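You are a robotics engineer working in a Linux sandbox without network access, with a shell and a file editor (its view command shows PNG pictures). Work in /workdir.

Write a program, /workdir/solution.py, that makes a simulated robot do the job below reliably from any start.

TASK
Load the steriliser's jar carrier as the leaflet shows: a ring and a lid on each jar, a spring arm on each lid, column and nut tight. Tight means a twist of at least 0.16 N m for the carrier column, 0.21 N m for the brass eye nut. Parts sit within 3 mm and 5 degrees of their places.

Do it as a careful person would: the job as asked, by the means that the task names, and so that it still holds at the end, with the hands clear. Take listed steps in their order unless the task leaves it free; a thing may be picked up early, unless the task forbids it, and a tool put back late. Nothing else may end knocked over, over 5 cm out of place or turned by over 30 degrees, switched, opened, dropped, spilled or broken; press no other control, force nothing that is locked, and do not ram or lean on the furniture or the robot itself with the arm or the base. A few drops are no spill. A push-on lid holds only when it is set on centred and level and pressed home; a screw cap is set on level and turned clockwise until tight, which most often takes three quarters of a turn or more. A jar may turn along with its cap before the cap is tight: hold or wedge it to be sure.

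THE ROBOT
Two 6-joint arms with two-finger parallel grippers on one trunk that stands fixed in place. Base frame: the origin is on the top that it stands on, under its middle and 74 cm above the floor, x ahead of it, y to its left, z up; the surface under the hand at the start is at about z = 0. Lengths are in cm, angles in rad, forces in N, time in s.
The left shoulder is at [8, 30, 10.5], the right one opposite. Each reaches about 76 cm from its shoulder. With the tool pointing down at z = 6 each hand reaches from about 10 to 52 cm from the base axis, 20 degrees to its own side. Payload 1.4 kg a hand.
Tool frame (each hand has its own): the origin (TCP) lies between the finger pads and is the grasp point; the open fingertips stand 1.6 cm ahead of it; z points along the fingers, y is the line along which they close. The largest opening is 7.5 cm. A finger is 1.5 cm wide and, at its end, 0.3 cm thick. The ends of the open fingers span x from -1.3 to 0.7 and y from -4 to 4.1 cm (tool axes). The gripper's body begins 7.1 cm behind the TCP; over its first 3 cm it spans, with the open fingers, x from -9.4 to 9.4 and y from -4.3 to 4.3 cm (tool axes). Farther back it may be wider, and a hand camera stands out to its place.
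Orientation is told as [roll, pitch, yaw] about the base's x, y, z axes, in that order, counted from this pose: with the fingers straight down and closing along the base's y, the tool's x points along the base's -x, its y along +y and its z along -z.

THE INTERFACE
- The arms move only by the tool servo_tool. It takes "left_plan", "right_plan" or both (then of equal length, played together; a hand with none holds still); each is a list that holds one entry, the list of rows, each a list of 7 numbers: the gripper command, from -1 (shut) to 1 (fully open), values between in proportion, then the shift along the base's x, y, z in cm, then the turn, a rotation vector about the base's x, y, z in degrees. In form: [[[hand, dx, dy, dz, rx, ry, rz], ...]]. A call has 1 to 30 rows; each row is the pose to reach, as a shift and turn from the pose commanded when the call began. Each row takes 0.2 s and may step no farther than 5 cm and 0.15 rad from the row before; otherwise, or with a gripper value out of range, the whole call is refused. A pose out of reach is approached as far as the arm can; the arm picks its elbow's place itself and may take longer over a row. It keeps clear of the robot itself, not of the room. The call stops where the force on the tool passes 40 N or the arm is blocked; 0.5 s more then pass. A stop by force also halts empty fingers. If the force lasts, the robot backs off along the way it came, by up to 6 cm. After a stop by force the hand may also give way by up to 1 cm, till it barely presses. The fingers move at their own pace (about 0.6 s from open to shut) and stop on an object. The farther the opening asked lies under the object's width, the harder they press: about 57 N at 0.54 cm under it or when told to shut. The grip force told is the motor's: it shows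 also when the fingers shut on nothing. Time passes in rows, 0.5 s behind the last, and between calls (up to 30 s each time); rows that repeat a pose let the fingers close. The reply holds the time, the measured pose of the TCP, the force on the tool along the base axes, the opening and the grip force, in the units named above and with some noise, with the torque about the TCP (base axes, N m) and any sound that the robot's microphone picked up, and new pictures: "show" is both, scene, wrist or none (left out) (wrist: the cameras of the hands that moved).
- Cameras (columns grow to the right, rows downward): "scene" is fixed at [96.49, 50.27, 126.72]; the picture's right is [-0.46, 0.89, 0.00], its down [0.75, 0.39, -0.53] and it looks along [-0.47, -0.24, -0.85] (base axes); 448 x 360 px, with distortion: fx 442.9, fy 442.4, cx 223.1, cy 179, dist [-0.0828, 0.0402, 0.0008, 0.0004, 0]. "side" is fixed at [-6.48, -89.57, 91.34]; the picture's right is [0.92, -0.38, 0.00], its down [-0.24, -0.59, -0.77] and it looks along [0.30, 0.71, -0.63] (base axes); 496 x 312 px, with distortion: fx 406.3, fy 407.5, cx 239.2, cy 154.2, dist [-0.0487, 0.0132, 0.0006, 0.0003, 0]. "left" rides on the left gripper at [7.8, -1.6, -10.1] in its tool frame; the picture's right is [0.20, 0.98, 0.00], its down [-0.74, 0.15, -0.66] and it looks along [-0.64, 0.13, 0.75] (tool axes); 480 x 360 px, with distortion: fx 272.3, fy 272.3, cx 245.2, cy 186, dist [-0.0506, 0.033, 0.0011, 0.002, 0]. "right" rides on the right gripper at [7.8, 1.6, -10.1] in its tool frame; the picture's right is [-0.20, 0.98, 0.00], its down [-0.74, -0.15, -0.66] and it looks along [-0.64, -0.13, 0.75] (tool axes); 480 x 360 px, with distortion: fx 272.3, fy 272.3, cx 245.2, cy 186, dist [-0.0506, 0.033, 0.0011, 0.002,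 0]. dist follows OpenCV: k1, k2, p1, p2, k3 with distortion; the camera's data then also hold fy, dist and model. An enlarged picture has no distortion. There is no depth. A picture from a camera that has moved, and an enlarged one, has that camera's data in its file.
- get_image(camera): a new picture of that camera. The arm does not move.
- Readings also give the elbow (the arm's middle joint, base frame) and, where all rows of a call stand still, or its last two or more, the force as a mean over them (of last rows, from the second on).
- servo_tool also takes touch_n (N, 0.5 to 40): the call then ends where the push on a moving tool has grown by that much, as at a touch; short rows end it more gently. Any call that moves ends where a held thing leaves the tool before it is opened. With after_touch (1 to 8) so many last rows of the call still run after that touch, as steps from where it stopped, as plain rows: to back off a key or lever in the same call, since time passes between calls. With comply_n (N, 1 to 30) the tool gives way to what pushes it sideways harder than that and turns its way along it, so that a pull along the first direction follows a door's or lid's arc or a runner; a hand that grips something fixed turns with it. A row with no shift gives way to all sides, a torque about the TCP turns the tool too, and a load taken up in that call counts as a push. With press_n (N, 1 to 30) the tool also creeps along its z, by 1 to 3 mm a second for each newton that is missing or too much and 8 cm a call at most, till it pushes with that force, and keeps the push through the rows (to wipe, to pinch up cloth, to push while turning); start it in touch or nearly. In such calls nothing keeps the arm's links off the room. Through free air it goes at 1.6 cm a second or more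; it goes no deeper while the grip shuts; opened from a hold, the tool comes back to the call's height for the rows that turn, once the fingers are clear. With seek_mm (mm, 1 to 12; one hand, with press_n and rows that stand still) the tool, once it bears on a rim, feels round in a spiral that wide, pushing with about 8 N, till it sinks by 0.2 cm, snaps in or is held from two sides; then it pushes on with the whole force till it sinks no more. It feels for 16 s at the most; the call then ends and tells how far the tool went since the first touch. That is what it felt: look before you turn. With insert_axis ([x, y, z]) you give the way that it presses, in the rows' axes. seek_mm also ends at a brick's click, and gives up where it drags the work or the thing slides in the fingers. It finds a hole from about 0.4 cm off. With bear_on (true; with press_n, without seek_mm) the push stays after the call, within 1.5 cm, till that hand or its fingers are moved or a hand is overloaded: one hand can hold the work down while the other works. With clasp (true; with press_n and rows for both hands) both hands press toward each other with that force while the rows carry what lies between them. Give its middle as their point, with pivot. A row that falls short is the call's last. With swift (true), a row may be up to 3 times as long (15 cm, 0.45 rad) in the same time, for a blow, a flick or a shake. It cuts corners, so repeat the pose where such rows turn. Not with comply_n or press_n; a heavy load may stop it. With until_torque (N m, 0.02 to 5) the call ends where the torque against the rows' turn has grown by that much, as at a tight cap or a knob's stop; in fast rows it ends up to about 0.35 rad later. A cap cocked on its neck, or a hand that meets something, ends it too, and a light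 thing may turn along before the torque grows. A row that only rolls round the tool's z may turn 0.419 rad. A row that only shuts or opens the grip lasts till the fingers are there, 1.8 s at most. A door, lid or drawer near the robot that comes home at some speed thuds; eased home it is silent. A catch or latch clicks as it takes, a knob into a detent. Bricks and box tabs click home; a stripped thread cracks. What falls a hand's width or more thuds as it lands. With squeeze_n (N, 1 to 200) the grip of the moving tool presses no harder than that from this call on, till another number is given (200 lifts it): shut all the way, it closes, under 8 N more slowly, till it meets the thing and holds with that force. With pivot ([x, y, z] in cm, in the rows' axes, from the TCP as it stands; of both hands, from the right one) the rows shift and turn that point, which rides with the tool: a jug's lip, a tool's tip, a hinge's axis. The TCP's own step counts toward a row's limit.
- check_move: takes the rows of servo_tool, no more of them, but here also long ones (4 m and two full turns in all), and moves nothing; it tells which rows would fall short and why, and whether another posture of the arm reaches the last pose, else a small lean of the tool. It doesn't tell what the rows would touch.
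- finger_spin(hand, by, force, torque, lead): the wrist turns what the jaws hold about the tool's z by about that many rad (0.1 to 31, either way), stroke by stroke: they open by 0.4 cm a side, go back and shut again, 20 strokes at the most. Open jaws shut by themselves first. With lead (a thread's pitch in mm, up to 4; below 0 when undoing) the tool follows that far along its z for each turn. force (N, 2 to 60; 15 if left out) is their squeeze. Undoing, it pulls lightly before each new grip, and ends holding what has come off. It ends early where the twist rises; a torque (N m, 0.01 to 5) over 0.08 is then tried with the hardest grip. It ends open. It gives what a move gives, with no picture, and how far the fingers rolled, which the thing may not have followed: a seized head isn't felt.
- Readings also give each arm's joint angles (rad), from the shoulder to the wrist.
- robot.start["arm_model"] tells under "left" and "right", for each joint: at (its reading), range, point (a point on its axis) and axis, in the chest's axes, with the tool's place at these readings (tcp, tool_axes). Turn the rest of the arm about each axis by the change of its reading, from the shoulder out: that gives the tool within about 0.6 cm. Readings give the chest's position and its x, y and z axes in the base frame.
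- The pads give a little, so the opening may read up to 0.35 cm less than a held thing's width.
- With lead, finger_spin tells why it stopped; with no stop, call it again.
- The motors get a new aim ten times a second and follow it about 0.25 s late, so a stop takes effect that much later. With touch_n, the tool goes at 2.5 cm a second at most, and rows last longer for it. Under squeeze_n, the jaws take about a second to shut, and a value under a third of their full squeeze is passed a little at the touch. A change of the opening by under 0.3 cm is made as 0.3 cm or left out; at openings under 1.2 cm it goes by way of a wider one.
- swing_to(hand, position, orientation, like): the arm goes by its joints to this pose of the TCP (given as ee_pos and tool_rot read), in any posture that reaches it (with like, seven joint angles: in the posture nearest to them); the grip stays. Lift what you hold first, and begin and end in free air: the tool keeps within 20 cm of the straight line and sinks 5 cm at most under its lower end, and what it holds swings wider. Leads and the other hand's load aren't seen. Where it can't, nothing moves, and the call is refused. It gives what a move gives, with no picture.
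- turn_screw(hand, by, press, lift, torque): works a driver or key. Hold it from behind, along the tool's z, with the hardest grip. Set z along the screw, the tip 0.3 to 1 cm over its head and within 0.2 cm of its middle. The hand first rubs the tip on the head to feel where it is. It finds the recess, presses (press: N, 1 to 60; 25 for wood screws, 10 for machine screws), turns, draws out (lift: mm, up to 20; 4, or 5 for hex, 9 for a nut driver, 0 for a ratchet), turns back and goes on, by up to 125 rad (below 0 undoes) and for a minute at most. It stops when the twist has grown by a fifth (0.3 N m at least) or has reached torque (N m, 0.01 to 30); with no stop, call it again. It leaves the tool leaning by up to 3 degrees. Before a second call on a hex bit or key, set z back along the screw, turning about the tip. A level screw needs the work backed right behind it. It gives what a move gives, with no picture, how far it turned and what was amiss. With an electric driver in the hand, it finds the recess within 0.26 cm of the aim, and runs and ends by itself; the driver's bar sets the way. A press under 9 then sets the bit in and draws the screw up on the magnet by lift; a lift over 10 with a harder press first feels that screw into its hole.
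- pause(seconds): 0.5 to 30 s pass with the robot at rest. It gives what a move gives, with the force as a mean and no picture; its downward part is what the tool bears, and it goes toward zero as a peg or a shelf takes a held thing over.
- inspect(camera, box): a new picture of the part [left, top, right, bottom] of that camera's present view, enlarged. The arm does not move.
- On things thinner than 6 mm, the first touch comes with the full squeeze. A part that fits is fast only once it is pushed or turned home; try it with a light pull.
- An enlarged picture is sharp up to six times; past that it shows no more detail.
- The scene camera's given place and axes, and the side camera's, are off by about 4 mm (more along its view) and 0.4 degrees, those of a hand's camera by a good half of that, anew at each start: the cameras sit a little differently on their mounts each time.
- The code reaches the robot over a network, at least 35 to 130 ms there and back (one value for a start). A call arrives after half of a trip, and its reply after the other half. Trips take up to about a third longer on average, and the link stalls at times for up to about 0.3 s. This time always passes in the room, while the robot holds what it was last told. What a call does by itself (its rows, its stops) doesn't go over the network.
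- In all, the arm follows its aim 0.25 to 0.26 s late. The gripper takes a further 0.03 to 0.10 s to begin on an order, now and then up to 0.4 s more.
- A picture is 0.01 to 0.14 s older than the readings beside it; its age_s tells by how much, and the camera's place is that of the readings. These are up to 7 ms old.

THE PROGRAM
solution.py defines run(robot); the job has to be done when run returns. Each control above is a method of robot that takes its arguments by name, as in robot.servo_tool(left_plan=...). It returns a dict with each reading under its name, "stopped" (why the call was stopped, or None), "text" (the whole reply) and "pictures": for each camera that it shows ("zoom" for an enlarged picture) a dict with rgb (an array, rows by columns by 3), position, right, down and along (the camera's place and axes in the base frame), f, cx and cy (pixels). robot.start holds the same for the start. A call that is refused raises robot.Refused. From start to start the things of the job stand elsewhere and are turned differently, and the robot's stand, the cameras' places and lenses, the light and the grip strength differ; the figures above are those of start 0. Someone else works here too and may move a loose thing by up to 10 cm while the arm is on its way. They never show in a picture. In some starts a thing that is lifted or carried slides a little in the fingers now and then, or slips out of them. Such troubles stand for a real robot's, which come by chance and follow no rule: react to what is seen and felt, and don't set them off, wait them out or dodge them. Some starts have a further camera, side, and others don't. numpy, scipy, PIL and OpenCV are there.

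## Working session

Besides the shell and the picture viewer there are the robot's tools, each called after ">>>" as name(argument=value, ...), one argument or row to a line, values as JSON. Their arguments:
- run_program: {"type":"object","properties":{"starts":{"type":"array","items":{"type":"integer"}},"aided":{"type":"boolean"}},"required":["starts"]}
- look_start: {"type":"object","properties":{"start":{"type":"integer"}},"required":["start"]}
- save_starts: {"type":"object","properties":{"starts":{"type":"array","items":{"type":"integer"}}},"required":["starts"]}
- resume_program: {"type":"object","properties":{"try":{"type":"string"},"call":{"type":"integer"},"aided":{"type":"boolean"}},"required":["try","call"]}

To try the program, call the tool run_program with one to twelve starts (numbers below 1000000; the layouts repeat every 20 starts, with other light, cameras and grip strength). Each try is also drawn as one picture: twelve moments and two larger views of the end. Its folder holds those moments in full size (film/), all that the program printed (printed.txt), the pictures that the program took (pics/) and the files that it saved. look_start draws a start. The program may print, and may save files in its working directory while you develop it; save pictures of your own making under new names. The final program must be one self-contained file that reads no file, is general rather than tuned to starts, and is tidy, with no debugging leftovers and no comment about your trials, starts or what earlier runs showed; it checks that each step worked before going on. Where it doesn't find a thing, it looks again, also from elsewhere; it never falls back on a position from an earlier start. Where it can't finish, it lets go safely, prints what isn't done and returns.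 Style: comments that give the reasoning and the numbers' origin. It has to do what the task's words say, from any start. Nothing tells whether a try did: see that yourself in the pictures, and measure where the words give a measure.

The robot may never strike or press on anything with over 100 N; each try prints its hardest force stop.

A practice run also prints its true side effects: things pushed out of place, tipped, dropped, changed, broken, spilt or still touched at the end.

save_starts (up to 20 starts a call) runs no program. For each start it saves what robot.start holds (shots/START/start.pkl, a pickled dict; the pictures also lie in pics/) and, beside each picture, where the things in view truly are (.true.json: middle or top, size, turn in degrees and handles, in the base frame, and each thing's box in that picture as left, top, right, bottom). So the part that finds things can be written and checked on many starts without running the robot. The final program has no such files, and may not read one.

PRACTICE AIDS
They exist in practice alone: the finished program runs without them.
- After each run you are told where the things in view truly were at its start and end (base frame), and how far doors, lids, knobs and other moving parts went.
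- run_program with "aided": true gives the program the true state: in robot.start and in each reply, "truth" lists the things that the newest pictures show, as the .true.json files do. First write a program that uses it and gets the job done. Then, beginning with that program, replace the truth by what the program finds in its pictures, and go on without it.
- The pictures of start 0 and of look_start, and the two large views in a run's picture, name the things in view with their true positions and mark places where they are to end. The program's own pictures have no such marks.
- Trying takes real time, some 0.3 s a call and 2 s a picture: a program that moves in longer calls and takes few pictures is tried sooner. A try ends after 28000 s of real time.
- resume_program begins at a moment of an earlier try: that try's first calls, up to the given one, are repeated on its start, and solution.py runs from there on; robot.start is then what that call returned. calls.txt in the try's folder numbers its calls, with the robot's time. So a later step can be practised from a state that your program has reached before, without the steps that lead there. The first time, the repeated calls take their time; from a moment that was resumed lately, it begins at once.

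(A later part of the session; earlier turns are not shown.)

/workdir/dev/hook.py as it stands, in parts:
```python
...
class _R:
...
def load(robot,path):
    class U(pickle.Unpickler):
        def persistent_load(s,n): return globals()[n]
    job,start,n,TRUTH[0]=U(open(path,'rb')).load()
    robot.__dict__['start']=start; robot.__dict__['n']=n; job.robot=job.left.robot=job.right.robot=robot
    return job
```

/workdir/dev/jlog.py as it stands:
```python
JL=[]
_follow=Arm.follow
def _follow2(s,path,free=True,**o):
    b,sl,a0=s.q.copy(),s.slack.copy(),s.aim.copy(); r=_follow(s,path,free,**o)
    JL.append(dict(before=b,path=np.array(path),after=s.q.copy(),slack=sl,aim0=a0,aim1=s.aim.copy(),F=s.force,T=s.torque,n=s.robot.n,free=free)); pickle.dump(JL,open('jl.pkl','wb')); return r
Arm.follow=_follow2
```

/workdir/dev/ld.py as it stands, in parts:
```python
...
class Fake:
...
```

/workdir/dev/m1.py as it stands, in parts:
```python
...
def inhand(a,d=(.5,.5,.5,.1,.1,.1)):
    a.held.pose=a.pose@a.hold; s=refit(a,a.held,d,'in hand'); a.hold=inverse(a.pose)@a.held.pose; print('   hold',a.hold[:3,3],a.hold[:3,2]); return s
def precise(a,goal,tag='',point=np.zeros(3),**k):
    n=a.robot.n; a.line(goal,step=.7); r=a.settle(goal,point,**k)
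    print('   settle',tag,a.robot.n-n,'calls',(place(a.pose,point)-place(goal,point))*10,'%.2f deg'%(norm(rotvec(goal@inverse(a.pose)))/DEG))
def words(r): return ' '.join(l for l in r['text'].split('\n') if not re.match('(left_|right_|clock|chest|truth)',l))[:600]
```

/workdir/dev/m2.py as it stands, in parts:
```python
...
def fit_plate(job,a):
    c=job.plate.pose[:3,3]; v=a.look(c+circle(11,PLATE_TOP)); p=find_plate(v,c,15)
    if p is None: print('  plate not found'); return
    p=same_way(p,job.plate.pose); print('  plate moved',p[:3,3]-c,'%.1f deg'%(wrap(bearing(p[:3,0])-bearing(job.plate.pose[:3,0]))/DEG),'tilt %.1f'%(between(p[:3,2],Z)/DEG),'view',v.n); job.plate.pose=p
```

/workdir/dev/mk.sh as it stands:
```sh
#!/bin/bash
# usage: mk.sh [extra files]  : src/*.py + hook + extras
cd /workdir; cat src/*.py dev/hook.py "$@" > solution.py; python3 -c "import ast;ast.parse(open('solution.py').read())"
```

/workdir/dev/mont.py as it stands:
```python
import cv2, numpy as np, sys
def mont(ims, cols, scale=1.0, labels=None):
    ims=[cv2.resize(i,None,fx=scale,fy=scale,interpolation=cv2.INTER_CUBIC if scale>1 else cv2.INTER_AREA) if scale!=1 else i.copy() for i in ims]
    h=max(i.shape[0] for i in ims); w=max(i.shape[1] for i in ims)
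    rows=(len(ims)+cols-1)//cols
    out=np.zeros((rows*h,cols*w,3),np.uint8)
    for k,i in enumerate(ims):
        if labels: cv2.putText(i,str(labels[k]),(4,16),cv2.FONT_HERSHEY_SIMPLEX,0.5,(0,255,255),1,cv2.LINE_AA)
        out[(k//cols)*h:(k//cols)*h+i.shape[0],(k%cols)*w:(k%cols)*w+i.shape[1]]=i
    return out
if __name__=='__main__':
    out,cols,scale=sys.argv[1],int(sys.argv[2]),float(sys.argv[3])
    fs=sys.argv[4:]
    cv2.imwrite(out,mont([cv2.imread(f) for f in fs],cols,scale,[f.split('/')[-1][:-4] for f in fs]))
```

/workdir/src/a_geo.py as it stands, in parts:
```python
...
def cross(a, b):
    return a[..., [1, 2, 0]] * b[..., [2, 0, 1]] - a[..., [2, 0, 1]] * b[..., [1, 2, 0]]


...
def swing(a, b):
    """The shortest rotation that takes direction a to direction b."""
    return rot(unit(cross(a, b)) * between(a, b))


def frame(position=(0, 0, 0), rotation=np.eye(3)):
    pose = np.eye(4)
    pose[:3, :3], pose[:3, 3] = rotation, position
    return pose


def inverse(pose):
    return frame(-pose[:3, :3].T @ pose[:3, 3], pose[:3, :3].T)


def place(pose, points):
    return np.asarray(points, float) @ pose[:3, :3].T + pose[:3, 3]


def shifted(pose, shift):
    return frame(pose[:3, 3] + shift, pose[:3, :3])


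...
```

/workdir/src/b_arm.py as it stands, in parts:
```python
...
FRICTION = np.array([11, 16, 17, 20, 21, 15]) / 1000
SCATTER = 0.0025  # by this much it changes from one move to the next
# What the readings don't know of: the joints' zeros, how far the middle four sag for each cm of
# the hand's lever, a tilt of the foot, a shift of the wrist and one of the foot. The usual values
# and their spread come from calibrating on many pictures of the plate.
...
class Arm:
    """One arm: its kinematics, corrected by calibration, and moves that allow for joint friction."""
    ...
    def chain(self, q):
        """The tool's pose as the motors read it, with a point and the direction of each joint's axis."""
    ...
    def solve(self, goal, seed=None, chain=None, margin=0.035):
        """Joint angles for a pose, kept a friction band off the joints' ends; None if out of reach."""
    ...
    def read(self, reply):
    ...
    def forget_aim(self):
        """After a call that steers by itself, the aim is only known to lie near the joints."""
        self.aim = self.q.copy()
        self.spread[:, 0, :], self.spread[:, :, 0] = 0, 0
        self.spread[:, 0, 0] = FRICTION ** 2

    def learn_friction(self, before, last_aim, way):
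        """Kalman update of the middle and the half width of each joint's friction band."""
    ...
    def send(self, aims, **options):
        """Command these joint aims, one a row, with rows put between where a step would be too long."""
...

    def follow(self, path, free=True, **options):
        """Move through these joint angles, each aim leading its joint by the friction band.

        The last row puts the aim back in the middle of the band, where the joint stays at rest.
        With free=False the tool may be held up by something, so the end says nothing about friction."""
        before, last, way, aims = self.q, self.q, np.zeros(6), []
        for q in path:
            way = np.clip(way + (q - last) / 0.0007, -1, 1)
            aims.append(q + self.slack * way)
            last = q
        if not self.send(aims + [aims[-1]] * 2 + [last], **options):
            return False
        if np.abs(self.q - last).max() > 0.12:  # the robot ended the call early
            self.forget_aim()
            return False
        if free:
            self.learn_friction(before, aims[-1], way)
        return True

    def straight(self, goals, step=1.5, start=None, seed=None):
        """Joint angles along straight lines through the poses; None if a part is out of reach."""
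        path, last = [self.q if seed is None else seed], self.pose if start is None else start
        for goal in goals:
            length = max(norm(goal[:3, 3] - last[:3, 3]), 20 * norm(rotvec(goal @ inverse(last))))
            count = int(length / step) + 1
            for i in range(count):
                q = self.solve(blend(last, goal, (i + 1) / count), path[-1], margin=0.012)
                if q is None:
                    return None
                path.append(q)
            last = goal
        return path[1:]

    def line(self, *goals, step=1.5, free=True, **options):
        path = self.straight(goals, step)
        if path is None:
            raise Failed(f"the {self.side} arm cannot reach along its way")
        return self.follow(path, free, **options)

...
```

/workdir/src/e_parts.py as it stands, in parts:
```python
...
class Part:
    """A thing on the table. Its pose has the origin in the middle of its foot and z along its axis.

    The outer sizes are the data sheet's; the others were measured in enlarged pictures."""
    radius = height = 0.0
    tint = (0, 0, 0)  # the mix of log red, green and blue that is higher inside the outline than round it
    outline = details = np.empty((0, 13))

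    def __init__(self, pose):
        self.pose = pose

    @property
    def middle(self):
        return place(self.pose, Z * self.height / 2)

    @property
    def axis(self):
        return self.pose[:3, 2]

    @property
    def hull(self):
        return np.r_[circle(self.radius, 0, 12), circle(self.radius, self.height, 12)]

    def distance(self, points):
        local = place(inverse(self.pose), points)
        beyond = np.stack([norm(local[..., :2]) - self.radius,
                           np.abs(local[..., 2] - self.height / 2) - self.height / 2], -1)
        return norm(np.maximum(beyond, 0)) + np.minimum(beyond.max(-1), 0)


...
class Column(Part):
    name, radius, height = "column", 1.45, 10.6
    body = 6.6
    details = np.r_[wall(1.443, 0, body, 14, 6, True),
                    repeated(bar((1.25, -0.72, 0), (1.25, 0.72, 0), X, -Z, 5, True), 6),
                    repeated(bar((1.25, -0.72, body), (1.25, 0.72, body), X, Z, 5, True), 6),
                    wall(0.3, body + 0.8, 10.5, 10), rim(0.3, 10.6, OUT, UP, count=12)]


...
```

```bash
cd /workdir; head -14 runs/019_start5/printed.txt; python3 - <<'E'
exec(open('dev/ld.py').read())
a=Arm(Fake(5),'left')
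J=pickle.load(open('runs/019_start5/jl.pkl','rb'))
# joint torque from wrench vs (aim-q)
rows=[];taus=[]
for d in J:
    pose,pts,ax=a.chain(d['after']); tau=(cross(ax,(pose[:3,3]-pts)/100)@d['F'])+ax@d['T']
    rows.append(d['path'][-1]-d['after']); taus.append(tau)
rows=np.array(rows);taus=np.array(taus)
for j in range(6): 
    c=np.polyfit(rows[:,j],taus[:,j],1); print(j,c,np.corrcoef(rows[:,j],taus[:,j])[0,1],rows[:,j].std()*1e3,taus[:,j].std())
J=pickle.load(open('runs/016_start5/jl.pkl','rb'))
for d in J[-6:]:
    pose,pts,ax=a.chain(d['after']); print((cross(ax,(pose[:3,3]-pts)/100)@d['F']),(d['path'][-1]-d['after'])*1e3)
E
```

```text
  plate moved [ 0.02 -0.24  0.02] -1.3 deg tilt 0.1 view 1
roll -128.44543747592573 [ 0.22 -0.22  2.3   1.13  1.62 -2.05]
  plate moved [0.02 0.06 0.02] 0.2 deg tilt 0.1 view 2
   settle  2 calls [-0.42 -0.11 -0.63] 0.96 deg
0   28 off [-0.68 -0.05 -0.83] lag -1.0 F [ 0.4 -1.7 -0.4] T [0.13 0.07 0.08] [([27.6, 29.4, 1.0], -90.0), ([27.6, 29.4, 6.4], -170.0)]
0  -28 off [-0.72  0.16 -1.2 ] lag -0.9 F [ 1.4 -1.3  0.4] T [ 0.17 -0.07  0.04] [([27.6, 29.4, 1.0], -90.0), ([27.6, 29.4, 6.4], 134.0)]
0  -85 off [-0.52  0.58 -1.48] lag -0.7 F [-1.3 -0.4 -0.3] T [ 0.14 -0.2   0.03] [([27.6, 29.4, 1.0], -90.0), ([27.7, 29.4, 6.4], 79.0)]
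  plate moved [0.03 0.05 0.01] 0.2 deg tilt 0.1 view 3
   settle  4 calls [-0.12  0.38 -0.65] 2.68 deg
1   28 off [-0.28 -0.23 -0.7 ] lag -0.8 F [-0.3 -0.5 -1.4] T [0.08 0.04 0.07] [([27.7, 29.4, 1.0], -90.0), ([27.7, 29.4, 6.4], 27.0)]
1  -28 off [ 0.1  -0.37 -1.02] lag -1.0 F [ 0.6 -1.6  0.3] T [ 0.19 -0.13  0.07] [([27.7, 29.4, 1.0], -90.0), ([27.7, 29.4, 6.3], -29.0)]
1  -85 off [-0.75 -0.35 -1.15] lag -0.7 F [-2.9 -0.8 -2. ] T [ 0.06 -0.17  0.08] [([27.7, 29.4, 1.0], -90.0), ([27.7, 29.4, 6.3], -86.0)]
  plate moved [-0.02 -0.02 -0.01] -0.3 deg tilt 0.1 view 4
   settle  3 calls [-0.11  0.61 -0.02] 1.91 deg
0 [1.26 0.05] 0.03205485426850262 4.554734894412772 0.17838276082576743
1 [ 5.33 -0.  ] 0.245803823876485 8.652835087918865 0.18758384638678124
2 [-2.73  0.  ] -0.06928380829508697 9.305590867862541 0.3667230822539262
3 [-1.   -0.05] -0.02863905540313747 6.331257254084439 0.22070090453514582
4 [-5.41 -0.02] -0.3201429888987121 6.268627271211845 0.10583865529899396
5 [-7.18  0.03] -0.8000152184689436 11.625276831779319 0.10426389527204998
[-0.19  0.57  0.61 -0.12  0.13 -0.03] [-2.84  0.22  0.04 -0.13 -0.86  3.26]
[-0.05  0.44  0.26 -0.28  0.03 -0.01] [-2.57  5.88  3.61  0.99  6.53 -5.17]
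[ 0.13 -0.25 -0.13  0.17 -0.09  0.02] [ 2.23  6.77 12.98 -6.24  1.14 -0.37]
[ 0.24 -0.71 -1.43 -0.49 -0.14  0.04] [ -0.06   8.09  22.94 -17.58  -0.82  -0.67]
[-0.01 -1.21 -1.89 -0.34  0.06 -0.01] [ -0.77  11.89  31.28 -27.74  -0.83  -1.38]
[-0.14 -1.72 -2.53 -0.33  0.17 -0.04] [  1.83  14.87  40.12 -39.38   2.02   1.22]
```

```bash
cd /workdir
cat > dev/e13.py <<'E'
def run(robot):
    robot=_R(robot); job=load(robot,'/workdir/runs/019_start5/state_0210.pkl'); L=job.left
    L.line(shifted(L.pose,1*Z)); L.line(shifted(L.pose,.3*Z))
    a0=L.aim.copy(); D=[];Tq=[];rg=np.random.default_rng(0)
    for i in range(24):
        d=rg.choice([-1,1],6)*FRICTION*.55
        L.send([a0+d]*4); pose,pts,ax=L.chain(L.q); D.append(a0+d-L.q); Tq.append(cross(ax,(pose[:3,3]-pts)/100)@L.force+ax@L.torque)
    D=np.array(D);Tq=np.array(Tq)
    for j in range(6):
        c=np.polyfit(D[:,j],Tq[:,j],1); print(j,c,'res %.3f'%np.std(Tq[:,j]-np.polyval(c,D[:,j])))
    print(L.reply['text'])
E
dev/mk.sh dev/m1.py dev/m2.py dev/jlog.py dev/e13.py
```

```text
(no output)
```

>>> resume_program(
  try="019_start5",
  call=210,
)

```text
start 5: the program ran to its end; ended at 491 s after 26 calls; force stops 0; side effects: none; picture: runs/020_start5/film.png
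truly, at the start (base frame, cm): round carrier base middle [27.5, 29.6, 1.0], turned -89.0 degrees; small cherry jar middle [1.1, 64.2, 3.5], turned -106.0 degrees; rubber jar ring middle [21.7, 12.7, 1.8], turned -91.0 degrees; glass jar lid middle [28.7, 1.3, 1.5], turned -180.0 degrees; small cherry jar middle [12.6, 62.6, 3.5], turned 12.0 degrees; rubber jar ring middle [21.5, 3.2, 1.8], turned -91.0 degrees; glass jar lid middle [34.2, -10.4, 1.5], turned 144.0 degrees; small cherry jar middle [30.8, 70.5, 4.3], turned -90.0 degrees; rubber jar ring middle [21.4, -6.3, 1.8], turned -91.0 degrees; glass jar lid middle [39.7, 12.4, 1.5], turned -91.0 degrees; small cherry jar middle [39.8, 70.5, 4.3], turned -90.0 degrees; rubber jar ring middle [30.7, 12.5, 1.8], turned -91.0 degrees; glass jar lid middle [45.3, -3.9, 1.2], turned 73.0 degrees; four-armed lid spring middle [33.6, 46.5, 1.5], turned 75.0 degrees; carrier column middle [12.8, 49.5, 1.4], turned 91.0 degrees; brass eye nut middle [38.2, -3.6, 2.2], turned 24.0 degrees
truly, at the end (base frame, cm): round carrier base middle [27.6, 30.3, 1.0], turned 169.0 degrees; small cherry jar middle [1.1, 64.2, 3.5], turned -106.0 degrees; rubber jar ring middle [21.7, 12.7, 1.8], turned -91.0 degrees; glass jar lid middle [28.7, 1.3, 1.5], turned -180.0 degrees; small cherry jar middle [12.6, 62.6, 3.5], turned 12.0 degrees; rubber jar ring middle [21.5, 3.2, 1.8], turned -91.0 degrees; glass jar lid middle [34.2, -10.4, 1.5], turned 144.0 degrees; small cherry jar middle [30.8, 70.5, 4.3], turned -90.0 degrees; rubber jar ring middle [21.4, -6.3, 1.8], turned -91.0 degrees; glass jar lid middle [39.7, 12.4, 1.5], turned -91.0 degrees; small cherry jar middle [39.8, 70.5, 4.3], turned -90.0 degrees; rubber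 jar ring middle [30.7, 12.5, 1.8], turned -91.0 degrees; glass jar lid middle [45.3, -3.9, 1.2], turned 73.0 degrees; four-armed lid spring middle [33.7, 46.5, 1.5], turned 76.0 degrees; carrier column middle [27.6, 30.3, 6.1], turned -41.0 degrees; brass eye nut middle [38.2, -3.6, 2.2], turned 24.0 degrees
0 [-8.61  0.09] res 0.130
1 [-4.82 -0.08] res 0.199
2 [-46.12   0.01] res 0.350
3 [-7.69 -0.  ] res 0.305
4 [-1.17  0.02] res 0.107
5 [-3.97  0.05] res 0.058
clock: 490.8
left_ee_pos: [27.73, 31.0, 7.99]
left_tool_rot: [-0.067, 0.063, -1.469]
left_wrist_force: [1.9, -0.5, 0.3]
left_mean force: [1.55, -0.32, 0.21]
left_ft_torque: [-0.02, -0.04, -0.03]
left_width: 4.97
left_finger_force: 0.0
left_joint angles: [0.182, -0.087, 0.0, 2.105, 1.206, 1.613, -1.285]
left_elbow: [5.7, 30.07, 36.81]
right_ee_pos: [14.96, -53.59, 20.88]
right_tool_rot: [0.031, -0.358, -1.166]
right_wrist_force: [-0.4, 0.0, 1.1]
right_mean force: [-0.04, 0.09, -0.06]
right_ft_torque: [-0.03, 0.0, 0.01]
right_width: 7.49
right_finger_force: 0.0
right_joint angles: [-1.234, -0.183, 0.0, 1.651, 1.318, 1.515, -0.065]
right_elbow: [5.12, -27.41, 36.5]
left joints allow a turn about the tool's z of: [0.698, -3.665]
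chest position: [0.01, -0.0, 10.51]
chest axes: [[1.0, 0.0, 0.0], [0.0, 1.0, 0.0], [0.0, 0.0, 1.0]]
```

```bash
cd /workdir; python3 - <<'E'
s=open('src/b_arm.py').read()
s=s.replace("SCATTER = 0.0025  # by this much it changes from one move to the next\n","SCATTER = 0.0025  # by this much it changes from one move to the next\nSTIFFNESS = np.array([80, 80, 80, 10, 10, 10]) * 100  # N cm per rad, from the joints' lag against a push\n")
a=s.index('    def follow'); b=s.index('    def straight')
s=s[:a]+'''    def bias(self, q, push=0.0):
        """How far the aims must lead the joints to bear the held part and to push it down (N) as well."""
        pose, points, axes = self.chain(q)
        middle = place(pose @ self.hold, Z * self.held.height / 2) if self.held else pose[:3, 3]
        return cross(axes, middle - points)[:, 2] * ((self.held.weight if self.held else 0) - push) / STIFFNESS

    def follow(self, path, free=True, push=(0, 0), **options):
        """Move through these joint angles, each aim leading its joint by the friction band.

        The last row puts the aim back in the middle of the band, where the joint stays at rest.
        With free=False the tool may be held up by something, so the end says nothing about friction.
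        push is the downward force at the start and the end of the way."""
        before, last, way, aims = self.q, self.q, np.zeros(6), []
        for q, force in zip(path, np.linspace(*push, len(path) + 1)[1:]):
            way = np.clip(way + (q - last) / 0.0007, -1, 1)
            bias = self.bias(q, force)
            aims.append(q + bias + self.slack * way)
            last = q
        if not self.send(aims + [aims[-1]] * 2 + [last + bias], **options):
            return False
        if np.abs(self.q - last).max() > 0.12:  # the robot ended the call early
            self.forget_aim()
            return False
        if free:
            self.aim -= bias
            self.learn_friction(before, aims[-1] - bias, way)
            self.aim += bias
        return True

'''+s[b:]
s=s.replace("    def line(self, *goals, step=1.5, free=True, **options):","    def line(self, *goals, step=1.5, **options):").replace("return self.follow(path, free, **options)","return self.follow(path, **options)")
open('src/b_arm.py','w').write(s)
s=open('src/e_parts.py').read()
s=s.replace("    radius = height = 0.0\n","    radius = height = weight = 0.0\n").replace('name, radius, height = "column", 1.45, 10.6','name, radius, height, weight = "column", 1.45, 10.6, 2.0')
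open('src/e_parts.py','w').write(s)
E
cat > dev/e14.py <<'E'
def run(robot):
    robot=_R(robot); job=load(robot,'/workdir/runs/016_start5/state_0107.pkl'); L=job.left; col=L.held
    L.aim+=L.bias(L.q)
    g0=L.pose
    for off in [(0,0),(.1,0),(-.1,0),(0,.1),(0,-.1),(.2,0),(-.2,0),(0,.2),(0,-.2)]:
        fit_plate(job,L); inhand(L); c=job.plate.pose[:3,3]*[1,1,0]
        g=g0@L.hold; g=frame(c+2.2*Z+[*off,0],swing(g[:3,2],Z)@g[:3,:3])@inverse(L.hold)
        precise(L,g,point=L.hold[:3,3]); p=L.pose; f0=place(p,L.hold[:3,3])-c
        L.line(shifted(p,-1.1*Z),step=.15,free=False,push=(0,1)); f1=place(L.pose,L.hold[:3,3])-c
        print(off,'from',f0,'to',f1,L.force,L.torque)
        L.line(shifted(L.pose,(2.5-f1[2])*Z),step=.3,free=False)
E
dev/mk.sh dev/m1.py dev/m2.py dev/jlog.py dev/e14.py
```

```text
(no output)
```

>>> resume_program(
  try="016_start5",
  call=107,
)

```text
start 5: the program ran to its end; ended at 274 s after 56 calls; force stops 0; side effects: carrier column is still touched; picture: runs/021_start5/film.png
truly, at the start (base frame, cm): round carrier base middle [27.5, 29.6, 1.0], turned -89.0 degrees; small cherry jar middle [1.1, 64.2, 3.5], turned -106.0 degrees; rubber jar ring middle [21.7, 12.7, 1.8], turned -91.0 degrees; glass jar lid middle [28.7, 1.3, 1.5], turned -180.0 degrees; small cherry jar middle [12.6, 62.6, 3.5], turned 12.0 degrees; rubber jar ring middle [21.5, 3.2, 1.8], turned -91.0 degrees; glass jar lid middle [34.2, -10.4, 1.5], turned 144.0 degrees; small cherry jar middle [30.8, 70.5, 4.3], turned -90.0 degrees; rubber jar ring middle [21.4, -6.3, 1.8], turned -91.0 degrees; glass jar lid middle [39.7, 12.4, 1.5], turned -91.0 degrees; small cherry jar middle [39.8, 70.5, 4.3], turned -90.0 degrees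; rubber jar ring middle [30.7, 12.5, 1.8], turned -91.0 degrees; glass jar lid middle [45.3, -3.9, 1.2], turned 73.0 degrees; four-armed lid spring middle [33.6, 46.5, 1.5], turned 75.0 degrees; carrier column middle [12.8, 49.5, 1.4], turned 91.0 degrees; brass eye nut middle [38.2, -3.6, 2.2], turned 24.0 degrees
truly, at the end (base frame, cm): round carrier base middle [27.6, 29.6, 1.0], turned -89.0 degrees; small cherry jar middle [1.1, 64.2, 3.5], turned -106.0 degrees; rubber jar ring middle [21.7, 12.7, 1.8], turned -91.0 degrees; glass jar lid middle [28.7, 1.3, 1.5], turned -180.0 degrees; small cherry jar middle [12.6, 62.6, 3.5], turned 12.0 degrees; rubber jar ring middle [21.5, 3.2, 1.8], turned -91.0 degrees; glass jar lid middle [34.2, -10.4, 1.5], turned 144.0 degrees; small cherry jar middle [30.8, 70.5, 4.3], turned -90.0 degrees; rubber jar ring middle [21.4, -6.3, 1.8], turned -91.0 degrees; glass jar lid middle [39.7, 12.4, 1.5], turned -91.0 degrees; small cherry jar middle [39.8, 70.5, 4.3], turned -90.0 degrees; rubber jar ring middle [30.7, 12.5, 1.8], turned -91.0 degrees; glass jar lid middle [45.3, -3.9, 1.2], turned 73.0 degrees; four-armed lid spring middle [33.6, 46.5, 1.5], turned 75.0 degrees; carrier column middle [27.7, 29.4, 7.8], turned 152.0 degrees; brass eye nut middle [38.2, -3.6, 2.2], turned 24.0 degrees
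0.57 moved [-0.01 -0.03  0.01] 1.0 deg tilt 0.9
   hold [ 0.14 -0.05  5.58] [-0.01  0.01 -1.  ]
   settle  3 calls [0.1  0.5  0.05] 0.55 deg
(0.1, 0) from [0.11 0.05 2.2 ] to [0.07 0.04 1.96] [ 2.6 -0.6  9.3] [-0.02 -0.06 -0.02]
  plate moved [-0.03  0.   -0.02] -0.1 deg tilt 0.1 view 5
 refit in hand column view 6 0.59 moved [-0.03  0.01  0.05] 1.4 deg tilt 1.2
   hold [ 0.05 -0.01  5.54] [ 0.01  0.   -1.  ]
   settle  1 calls [-0.34 -0.19 -0.18] 0.37 deg
(-0.1, 0) from [-0.13 -0.02  2.18] to [-0.08  0.06  1.23] [1.3 0.  3.2] [-0.01 -0.05 -0.01]
  plate moved [ 0.03  0.07 -0.  ] 0.3 deg tilt 0.1 view 7
 refit in hand column view 8 0.55 moved [ 0.01 -0.   -0.03] 0.9 deg tilt 0.3
   hold [-0.05  0.01  5.56] [ 0.03 -0.   -1.  ]
   settle  3 calls [-0.34 -0.23  0.6 ] 0.73 deg
(0, 0.1) from [-0.03  0.08  2.26] to [-0.04  0.12  1.99] [ 0.7 -0.3  7.7] [-0.12 -0.1   0.  ]
  plate moved [-0.03 -0.05  0.02] -0.2 deg tilt 0.1 view 9
 refit in hand column view 10 0.57 moved [ 0.03  0.   -0.04] 0.2 deg tilt 0.3
   hold [-0.07  0.01  5.6 ] [ 0.03 -0.   -1.  ]
   settle  3 calls [ 0.    0.28 -0.24] 1.49 deg
(0, -0.1) from [ 0.   -0.07  2.18] to [ 0.02 -0.02  1.17] [ 1.  -0.3  1.1] [-0.04  0.    0.03]
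  plate moved [ 0.12 -0.02  0.01] 0.0 deg tilt 0.1 view 11
 refit in hand column view 12 0.55 moved [ 0.03 -0.03  0.02] 0.5 deg tilt 0.6
   hold [-0.14 -0.01  5.57] [ 0.04 -0.   -1.  ]
   settle  2 calls [ 0.36  0.39 -0.35] 0.85 deg
(0.2, 0) from [0.24 0.04 2.16] to [0.36 0.03 1.95] [3.3 0.5 7.9] [-0.04  0.03  0.01]
  plate moved [ 0.   -0.03 -0.02] -0.1 deg tilt 0.1 view 13
 refit in hand column view 14 0.54 moved [ 0.02 -0.   -0.07] 1.2 deg tilt 0.8
   hold [-0.05 -0.04  5.65] [ 0.02  0.   -1.  ]
   settle  1 calls [-0.07 -0.26  0.86] 0.22 deg
(-0.2, 0) from [-0.21 -0.03  2.29] to [-0.05 -0.06  1.12] [ 1.3  0.5 -0.4] [-0.05  0.03 -0.05]
  plate moved [-0.01  0.1   0.01] 0.2 deg tilt 0.1 view 15
 refit in hand column view 16 0.58 moved [-0.04  0.04  0.04] 0.4 deg tilt 0.4
   hold [-0.02  0.03  5.61] [ 0.02 -0.   -1.  ]
   settle  3 calls [-0.13 -0.29  0.18] 2.53 deg
(0, 0.2) from [-0.01  0.17  2.22] to [0.15 0.15 1.95] [ 2.9 -0.1  7.6] [-0.04 -0.04  0.02]
  plate moved [-0.   -0.05 -0.  ] -0.1 deg tilt 0.1 view 17
 refit in hand column view 18 0.54 moved [ 0.02  0.01 -0.02] 0.7 deg tilt 0.4
   hold [0.02 0.02 5.63] [ 0.01  0.   -1.  ]
   settle  2 calls [ 0.18 -0.18  0.68] 1.15 deg
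(0, -0.2) from [ 0.02 -0.22  2.27] to [ 0.04 -0.25  1.92] [0.  0.4 6.9] [-0.01 -0.08 -0.01]
```

```bash
cd /workdir; grep -E "from|settle" runs/021_start5/printed.txt
```

```text
   settle  2 calls [ 0.42 -0.29 -0.27] 0.93 deg
(0, 0) from [ 0.04 -0.03  2.17] to [ 0.32 -0.06  1.95] [4.5 0.6 7. ] [-0.03 -0.05 -0.02]
   settle  3 calls [0.1  0.5  0.05] 0.55 deg
(0.1, 0) from [0.11 0.05 2.2 ] to [0.07 0.04 1.96] [ 2.6 -0.6  9.3] [-0.02 -0.06 -0.02]
   settle  1 calls [-0.34 -0.19 -0.18] 0.37 deg
(-0.1, 0) from [-0.13 -0.02  2.18] to [-0.08  0.06  1.23] [1.3 0.  3.2] [-0.01 -0.05 -0.01]
   settle  3 calls [-0.34 -0.23  0.6 ] 0.73 deg
(0, 0.1) from [-0.03  0.08  2.26] to [-0.04  0.12  1.99] [ 0.7 -0.3  7.7] [-0.12 -0.1   0.  ]
   settle  3 calls [ 0.    0.28 -0.24] 1.49 deg
(0, -0.1) from [ 0.   -0.07  2.18] to [ 0.02 -0.02  1.17] [ 1.  -0.3  1.1] [-0.04  0.    0.03]
   settle  2 calls [ 0.36  0.39 -0.35] 0.85 deg
(0.2, 0) from [0.24 0.04 2.16] to [0.36 0.03 1.95] [3.3 0.5 7.9] [-0.04  0.03  0.01]
   settle  1 calls [-0.07 -0.26  0.86] 0.22 deg
(-0.2, 0) from [-0.21 -0.03  2.29] to [-0.05 -0.06  1.12] [ 1.3  0.5 -0.4] [-0.05  0.03 -0.05]
   settle  3 calls [-0.13 -0.29  0.18] 2.53 deg
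(0, 0.2) from [-0.01  0.17  2.22] to [0.15 0.15 1.95] [ 2.9 -0.1  7.6] [-0.04 -0.04  0.02]
   settle  2 calls [ 0.18 -0.18  0.68] 1.15 deg
(0, -0.2) from [ 0.02 -0.22  2.27] to [ 0.04 -0.25  1.92] [0.  0.4 6.9] [-0.01 -0.08 -0.01]
```

```bash
cd /workdir; cat > dev/e15.py <<'E'
def run(robot):
    robot=_R(robot); job=load(robot,'/workdir/runs/016_start5/state_0107.pkl'); L=job.left; col=L.held
    L.aim+=L.bias(L.q); np.set_printoptions(formatter={'float':lambda x:'%5.1f'%x})
    g0=shifted(L.pose,2*Z); pt=L.hold[:3,3]
    for mode in (0,1,0,1):
        precise(L,g0,point=pt); p=L.pose; q=L.q.copy(); way=np.sign(L.solve(shifted(p,-Z))-q)*[0,1,1,1,0,0]
        for i in range(1,9):
            t=L.solve(shifted(p,-.15*i*Z)); t=np.where(way!=0,t,q); a=t+L.bias(t)
            L.send([a+way*L.slack]*(2 if mode==0 else 3)+([a] if mode else []))
            print(mode,i,(L.q-t)*1e3,(place(L.pose,pt)-place(shifted(p,-.15*i*Z),pt))*10)
E
dev/mk.sh dev/m1.py dev/m2.py dev/jlog.py dev/e15.py
```

```text
(no output)
```

>>> resume_program(
  try="016_start5",
  call=107,
)

```text
start 5: the program ran to its end; ended at 261 s after 46 calls; force stops 0; side effects: carrier column is still touched; picture: runs/022_start5/film.png
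truly, at the start (base frame, cm): round carrier base middle [27.5, 29.6, 1.0], turned -89.0 degrees; small cherry jar middle [1.1, 64.2, 3.5], turned -106.0 degrees; rubber jar ring middle [21.7, 12.7, 1.8], turned -91.0 degrees; glass jar lid middle [28.7, 1.3, 1.5], turned -180.0 degrees; small cherry jar middle [12.6, 62.6, 3.5], turned 12.0 degrees; rubber jar ring middle [21.5, 3.2, 1.8], turned -91.0 degrees; glass jar lid middle [34.2, -10.4, 1.5], turned 144.0 degrees; small cherry jar middle [30.8, 70.5, 4.3], turned -90.0 degrees; rubber jar ring middle [21.4, -6.3, 1.8], turned -91.0 degrees; glass jar lid middle [39.7, 12.4, 1.5], turned -91.0 degrees; small cherry jar middle [39.8, 70.5, 4.3], turned -90.0 degrees; rubber jar ring middle [30.7, 12.5, 1.8], turned -91.0 degrees; glass jar lid middle [45.3, -3.9, 1.2], turned 73.0 degrees; four-armed lid spring middle [33.6, 46.5, 1.5], turned 75.0 degrees; carrier column middle [12.8, 49.5, 1.4], turned 91.0 degrees; brass eye nut middle [38.2, -3.6, 2.2], turned 24.0 degrees
truly, at the end (base frame, cm): round carrier base middle [27.5, 29.6, 1.0], turned -89.0 degrees; small cherry jar middle [1.1, 64.2, 3.5], turned -106.0 degrees; rubber jar ring middle [21.7, 12.7, 1.8], turned -91.0 degrees; glass jar lid middle [28.7, 1.3, 1.5], turned -180.0 degrees; small cherry jar middle [12.6, 62.6, 3.5], turned 12.0 degrees; rubber jar ring middle [21.5, 3.2, 1.8], turned -91.0 degrees; glass jar lid middle [34.2, -10.4, 1.5], turned 144.0 degrees; small cherry jar middle [30.8, 70.5, 4.3], turned -90.0 degrees; rubber jar ring middle [21.4, -6.3, 1.8], turned -91.0 degrees; glass jar lid middle [39.7, 12.4, 1.5], turned -91.0 degrees; small cherry jar middle [39.8, 70.5, 4.3], turned -90.0 degrees; rubber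 jar ring middle [30.7, 12.5, 1.8], turned -91.0 degrees; glass jar lid middle [45.3, -3.9, 1.2], turned 73.0 degrees; four-armed lid spring middle [33.6, 46.5, 1.5], turned 75.0 degrees; carrier column middle [27.5, 29.6, 8.4], turned 151.0 degrees; brass eye nut middle [38.2, -3.6, 2.2], turned 24.0 degrees
   settle  7 calls [  0.4   0.3  -0.6] 0.37 deg
0 1 [  1.5   8.0   5.9  -0.7   0.1   1.4] [ -2.2  -0.3  -2.9]
0 2 [  1.1   7.8   1.7   0.6   0.3   1.1] [ -1.2  -0.2  -2.0]
0 3 [  2.1   6.6   0.8   0.7   1.4   2.1] [ -0.9  -0.2  -1.5]
0 4 [  2.1   5.8  -0.4   0.8   1.5   2.1] [ -0.5  -0.2  -1.1]
0 5 [  1.1   4.8   3.5  -2.2   1.6   1.1] [ -0.9   0.1  -1.8]
0 6 [  1.2   5.4   0.5  -1.0  -0.3   0.1] [ -0.3  -0.3  -1.3]
0 7 [ -0.3   3.8   1.3  -0.2  -0.3   0.7] [ -0.7   0.0  -1.1]
0 8 [  0.1   3.0   0.9  -1.0  -0.1  -0.9] [ -0.2   0.0  -0.9]
   settle  3 calls [ -0.4  -0.3  -0.4] 0.67 deg
1 1 [  1.4  -2.2   8.6  -1.4  -0.4   0.4] [ -2.3  -0.3  -1.4]
1 2 [  1.7  -2.0   7.1  -4.1   0.9   0.7] [ -1.0  -0.2  -1.2]
1 3 [  0.5  -4.3   9.9  -2.6  -0.3   0.5] [ -2.2  -0.1  -1.3]
1 4 [ -1.3  -5.0   6.9  -3.0  -0.9  -0.3] [ -1.1   0.2  -0.5]
1 5 [  0.9  -4.6   2.9   0.8   0.0   0.9] [ -0.9  -0.2   0.4]
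1 6 [ -2.3  -4.4   5.1   0.2  -1.1  -0.4] [ -1.5   0.4  -0.1]
1 7 [ -2.5  -4.8   8.0  -0.3  -1.3   0.4] [ -2.2   0.4  -0.6]
1 8 [ -2.1  -8.1   6.3   0.5  -1.9  -0.1] [ -1.7   0.1   0.4]
   settle  2 calls [ -0.2  -0.1   0.5] 1.03 deg
0 1 [ -1.6   0.2  -1.9  -0.5  -1.8  -1.6] [  0.7   0.0   0.3]
0 2 [ -0.4   1.2  -6.6   4.4   0.1  -0.4] [  0.8   0.1   1.3]
0 3 [ -0.7   1.6 -11.2   4.5  -0.7  -0.7] [  2.2  -0.0   2.2]
0 4 [ -1.1   1.0  -6.9   0.9  -0.7  -1.0] [  1.9   0.1   1.3]
0 5 [  0.1   1.2  -8.4   2.1  -0.8   0.1] [  2.0  -0.2   1.6]
0 6 [ -1.4   0.4  -5.1  -0.3  -0.7  -1.4] [  1.8   0.2   1.0]
0 7 [ -0.3   0.3  -6.2   0.9  -0.8  -0.3] [  1.8  -0.1   1.3]
0 8 [ -1.2  -1.9  -2.7  -3.5  -1.6  -1.2] [  2.1  -0.1   0.8]
   settle  2 calls [ -0.4  -0.1  -0.1] 0.16 deg
1 1 [  2.0   0.7  -1.4   2.8  -0.2   1.0] [ -0.4  -0.5   0.3]
1 2 [  1.3   0.0  -0.3   2.3  -0.1   0.3] [ -0.6  -0.3   0.2]
1 3 [  2.1  -1.8   1.2   2.7  -0.2   1.1] [ -1.1  -0.5   0.3]
1 4 [  1.0  -3.0   1.4   4.6  -0.2   0.0] [ -1.6  -0.2   0.5]
1 5 [  1.0  -2.1   1.9   2.2  -0.1   0.0] [ -1.1  -0.2   0.2]
1 6 [  1.5  -4.0   5.8   0.2  -0.2   0.5] [ -1.7  -0.3  -0.3]
1 7 [  0.5  -2.4   5.7  -0.2  -0.2   0.5] [ -1.7  -0.1  -0.7]
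1 8 [ -0.5   0.4  -0.6   2.3   0.8   1.5] [ -0.5   0.3   0.2]
```

```bash
cd /workdir; cat > dev/e16.py <<'E'
def run(robot):
    robot=_R(robot); job=load(robot,'/workdir/runs/016_start5/state_0107.pkl'); L=job.left; col=L.held
    L.aim+=L.bias(L.q)
    g0=L.pose
    for off in [(.2,0),(-.2,0),(0,.2),(0,-.2),(.3,.1)]:
        fit_plate(job,L); inhand(L); c=job.plate.pose[:3,3]*[1,1,0]
        g=g0@L.hold; g=frame(c+2.2*Z+[*off,0],swing(g[:3,2],Z)@g[:3,:3])@inverse(L.hold)
        precise(L,g,point=L.hold[:3,3]); p=L.pose; f0=place(p,L.hold[:3,3])-c
        L.line(shifted(p,-.3*Z),step=.15,free=False); f1=place(L.pose,L.hold[:3,3])-c; t=L.reply['clock']
        L.send([L.aim]*3,press_n=5,seek_mm=4,insert_axis=[0,0,-1]); L.forget_aim(); f2=place(L.pose,L.hold[:3,3])-c
        print(off,'from',f0,'to',f1,'to',f2,L.force,'%.1f s'%(L.reply['clock']-t),words(L.reply))
        L.line(shifted(L.pose,(2.7-f2[2])*Z),step=.3,free=False)
E
dev/mk.sh dev/m1.py dev/m2.py dev/jlog.py dev/e16.py
```

```text
(no output)
```

>>> resume_program(
  try="016_start5",
  call=107,
)

```text
start 5: the program ran to its end; ended at 351 s after 56 calls; force stops 0; side effects: carrier column is still touched; picture: runs/023_start5/film.png
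truly, at the start (base frame, cm): round carrier base middle [27.5, 29.6, 1.0], turned -89.0 degrees; small cherry jar middle [1.1, 64.2, 3.5], turned -106.0 degrees; rubber jar ring middle [21.7, 12.7, 1.8], turned -91.0 degrees; glass jar lid middle [28.7, 1.3, 1.5], turned -180.0 degrees; small cherry jar middle [12.6, 62.6, 3.5], turned 12.0 degrees; rubber jar ring middle [21.5, 3.2, 1.8], turned -91.0 degrees; glass jar lid middle [34.2, -10.4, 1.5], turned 144.0 degrees; small cherry jar middle [30.8, 70.5, 4.3], turned -90.0 degrees; rubber jar ring middle [21.4, -6.3, 1.8], turned -91.0 degrees; glass jar lid middle [39.7, 12.4, 1.5], turned -91.0 degrees; small cherry jar middle [39.8, 70.5, 4.3], turned -90.0 degrees; rubber jar ring middle [30.7, 12.5, 1.8], turned -91.0 degrees; glass jar lid middle [45.3, -3.9, 1.2], turned 73.0 degrees; four-armed lid spring middle [33.6, 46.5, 1.5], turned 75.0 degrees; carrier column middle [12.8, 49.5, 1.4], turned 91.0 degrees; brass eye nut middle [38.2, -3.6, 2.2], turned 24.0 degrees
truly, at the end (base frame, cm): round carrier base middle [27.5, 29.6, 1.0], turned -89.0 degrees; small cherry jar middle [1.1, 64.2, 3.5], turned -106.0 degrees; rubber jar ring middle [21.7, 12.7, 1.8], turned -91.0 degrees; glass jar lid middle [28.7, 1.3, 1.5], turned -180.0 degrees; small cherry jar middle [12.6, 62.6, 3.5], turned 12.0 degrees; rubber jar ring middle [21.5, 3.2, 1.8], turned -91.0 degrees; glass jar lid middle [34.2, -10.4, 1.5], turned 144.0 degrees; small cherry jar middle [30.8, 70.5, 4.3], turned -90.0 degrees; rubber jar ring middle [21.4, -6.3, 1.8], turned -91.0 degrees; glass jar lid middle [39.7, 12.4, 1.5], turned -91.0 degrees; small cherry jar middle [39.8, 70.5, 4.3], turned -90.0 degrees; rubber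 jar ring middle [30.7, 12.5, 1.8], turned -91.0 degrees; glass jar lid middle [45.3, -3.9, 1.2], turned 73.0 degrees; four-armed lid spring middle [33.6, 46.5, 1.5], turned 75.0 degrees; carrier column middle [28.0, 29.7, 7.6], turned 150.0 degrees; brass eye nut middle [38.2, -3.6, 2.2], turned 24.0 degrees
  plate moved [-0.02 -0.07  0.02] -0.2 deg tilt 0.2 view 1
 refit in hand column view 2 0.58 moved [-0.01  0.02 -0.  ] 0.2 deg tilt 0.5
   hold [0.04 0.02 5.57] [ 0.01  0.   -1.  ]
   settle  5 calls [-0.17 -0.42  0.33] 0.56 deg
(0.2, 0) from [ 0.18 -0.04  2.23] to [ 0.37 -0.06  2.  ] to [ 0.46 -0.04  1.99] [-2.6  1.1  6.6] 17.6 s left joints allow a turn about the tool's z of: [2.269, -2.094] the left tool went since the first touch: [-0.08, 0.03, 0.0]
  plate moved [-0.01 -0.   -0.02] 0.1 deg tilt 0.1 view 3
 refit in hand column view 4 0.59 moved [-0.04 -0.01 -0.01] 0.2 deg tilt 0.9
   hold [0.07 0.02 5.59] [ 0.01 -0.   -1.  ]
   settle  7 calls [-0.41 -0.2   0.45] 0.84 deg
(-0.2, 0) from [-0.24 -0.02  2.25] to [-0.5   0.01  1.99] to [-0.49  0.1   1.97] [-4.6  0.1  6. ] 17.4 s left joints allow a turn about the tool's z of: [2.269, -2.094] the left tool went since the first touch: [-0.09, 0.03, -0.01]
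  plate moved [-0.    0.04  0.02] 0.1 deg tilt 0.0 view 5
 refit in hand column view 6 0.56 moved [0.02 0.02 0.08] 0.6 deg tilt 0.3
   hold [-0.    0.05  5.5 ] [ 0.02 -0.   -1.  ]
   settle  7 calls [ 0.86 -0.04 -0.88] 2.47 deg
(0, 0.2) from [0.09 0.2  2.11] to [0.14 0.21 2.04] to [0.15 0.26 2.06] [-2.6  1.6  5.4] 16.8 s left joints allow a turn about the tool's z of: [2.094, -2.094] the left tool went since the first touch: [-0.08, 0.04, 0.01]
  plate moved [ 0.02 -0.14 -0.02] -0.2 deg tilt 0.2 view 7
 refit in hand column view 8 0.56 moved [ 0.03 -0.04 -0.1 ] 0.9 deg tilt 0.7
   hold [ 0.05 -0.01  5.6 ] [ 0.  0. -1.]
   settle  5 calls [-0.05  0.04 -0.69] 0.85 deg
(0, -0.2) from [-0.01 -0.2   2.13] to [-0.13 -0.25  1.97] to [-0.08 -0.21  1.94] [-2.5  0.1  5.9] 17.6 s left joints allow a turn about the tool's z of: [2.269, -2.094] the left tool went since the first touch: [-0.07, 0.04, 0.01]
  plate moved [-0.02  0.1   0.01] 0.0 deg tilt 0.1 view 9
 refit in hand column view 10 0.57 moved [ 0.02 -0.    0.03] 0.9 deg tilt 0.9
   hold [-0.06 -0.01  5.57] [ 0.02 -0.   -1.  ]
   settle  7 calls [ 0.61 -0.07 -0.69] 1.16 deg
(0.3, 0.1) from [0.36 0.09 2.13] to [0.39 0.07 1.97] to [0.43 0.16 1.99] [-2.2  0.4  6.1] 17.4 s left joints allow a turn about the tool's z of: [2.269, -2.094] the left tool went since the first touch: [-0.07, 0.04, 0.01]
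```

```bash
cd /workdir; grep -E "from|plate" runs/023_start5/printed.txt
```

```text
  plate moved [-0.02 -0.07  0.02] -0.2 deg tilt 0.2 view 1
(0.2, 0) from [ 0.18 -0.04  2.23] to [ 0.37 -0.06  2.  ] to [ 0.46 -0.04  1.99] [-2.6  1.1  6.6] 17.6 s left joints allow a turn about the tool's z of: [2.269, -2.094] the left tool went since the first touch: [-0.08, 0.03, 0.0]
  plate moved [-0.01 -0.   -0.02] 0.1 deg tilt 0.1 view 3
(-0.2, 0) from [-0.24 -0.02  2.25] to [-0.5   0.01  1.99] to [-0.49  0.1   1.97] [-4.6  0.1  6. ] 17.4 s left joints allow a turn about the tool's z of: [2.269, -2.094] the left tool went since the first touch: [-0.09, 0.03, -0.01]
  plate moved [-0.    0.04  0.02] 0.1 deg tilt 0.0 view 5
(0, 0.2) from [0.09 0.2  2.11] to [0.14 0.21 2.04] to [0.15 0.26 2.06] [-2.6  1.6  5.4] 16.8 s left joints allow a turn about the tool's z of: [2.094, -2.094] the left tool went since the first touch: [-0.08, 0.04, 0.01]
  plate moved [ 0.02 -0.14 -0.02] -0.2 deg tilt 0.2 view 7
(0, -0.2) from [-0.01 -0.2   2.13] to [-0.13 -0.25  1.97] to [-0.08 -0.21  1.94] [-2.5  0.1  5.9] 17.6 s left joints allow a turn about the tool's z of: [2.269, -2.094] the left tool went since the first touch: [-0.07, 0.04, 0.01]
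  plate moved [-0.02  0.1   0.01] 0.0 deg tilt 0.1 view 9
(0.3, 0.1) from [0.36 0.09 2.13] to [0.39 0.07 1.97] to [0.43 0.16 1.99] [-2.2  0.4  6.1] 17.4 s left joints allow a turn about the tool's z of: [2.269, -2.094] the left tool went since the first touch: [-0.07, 0.04, 0.01]
```

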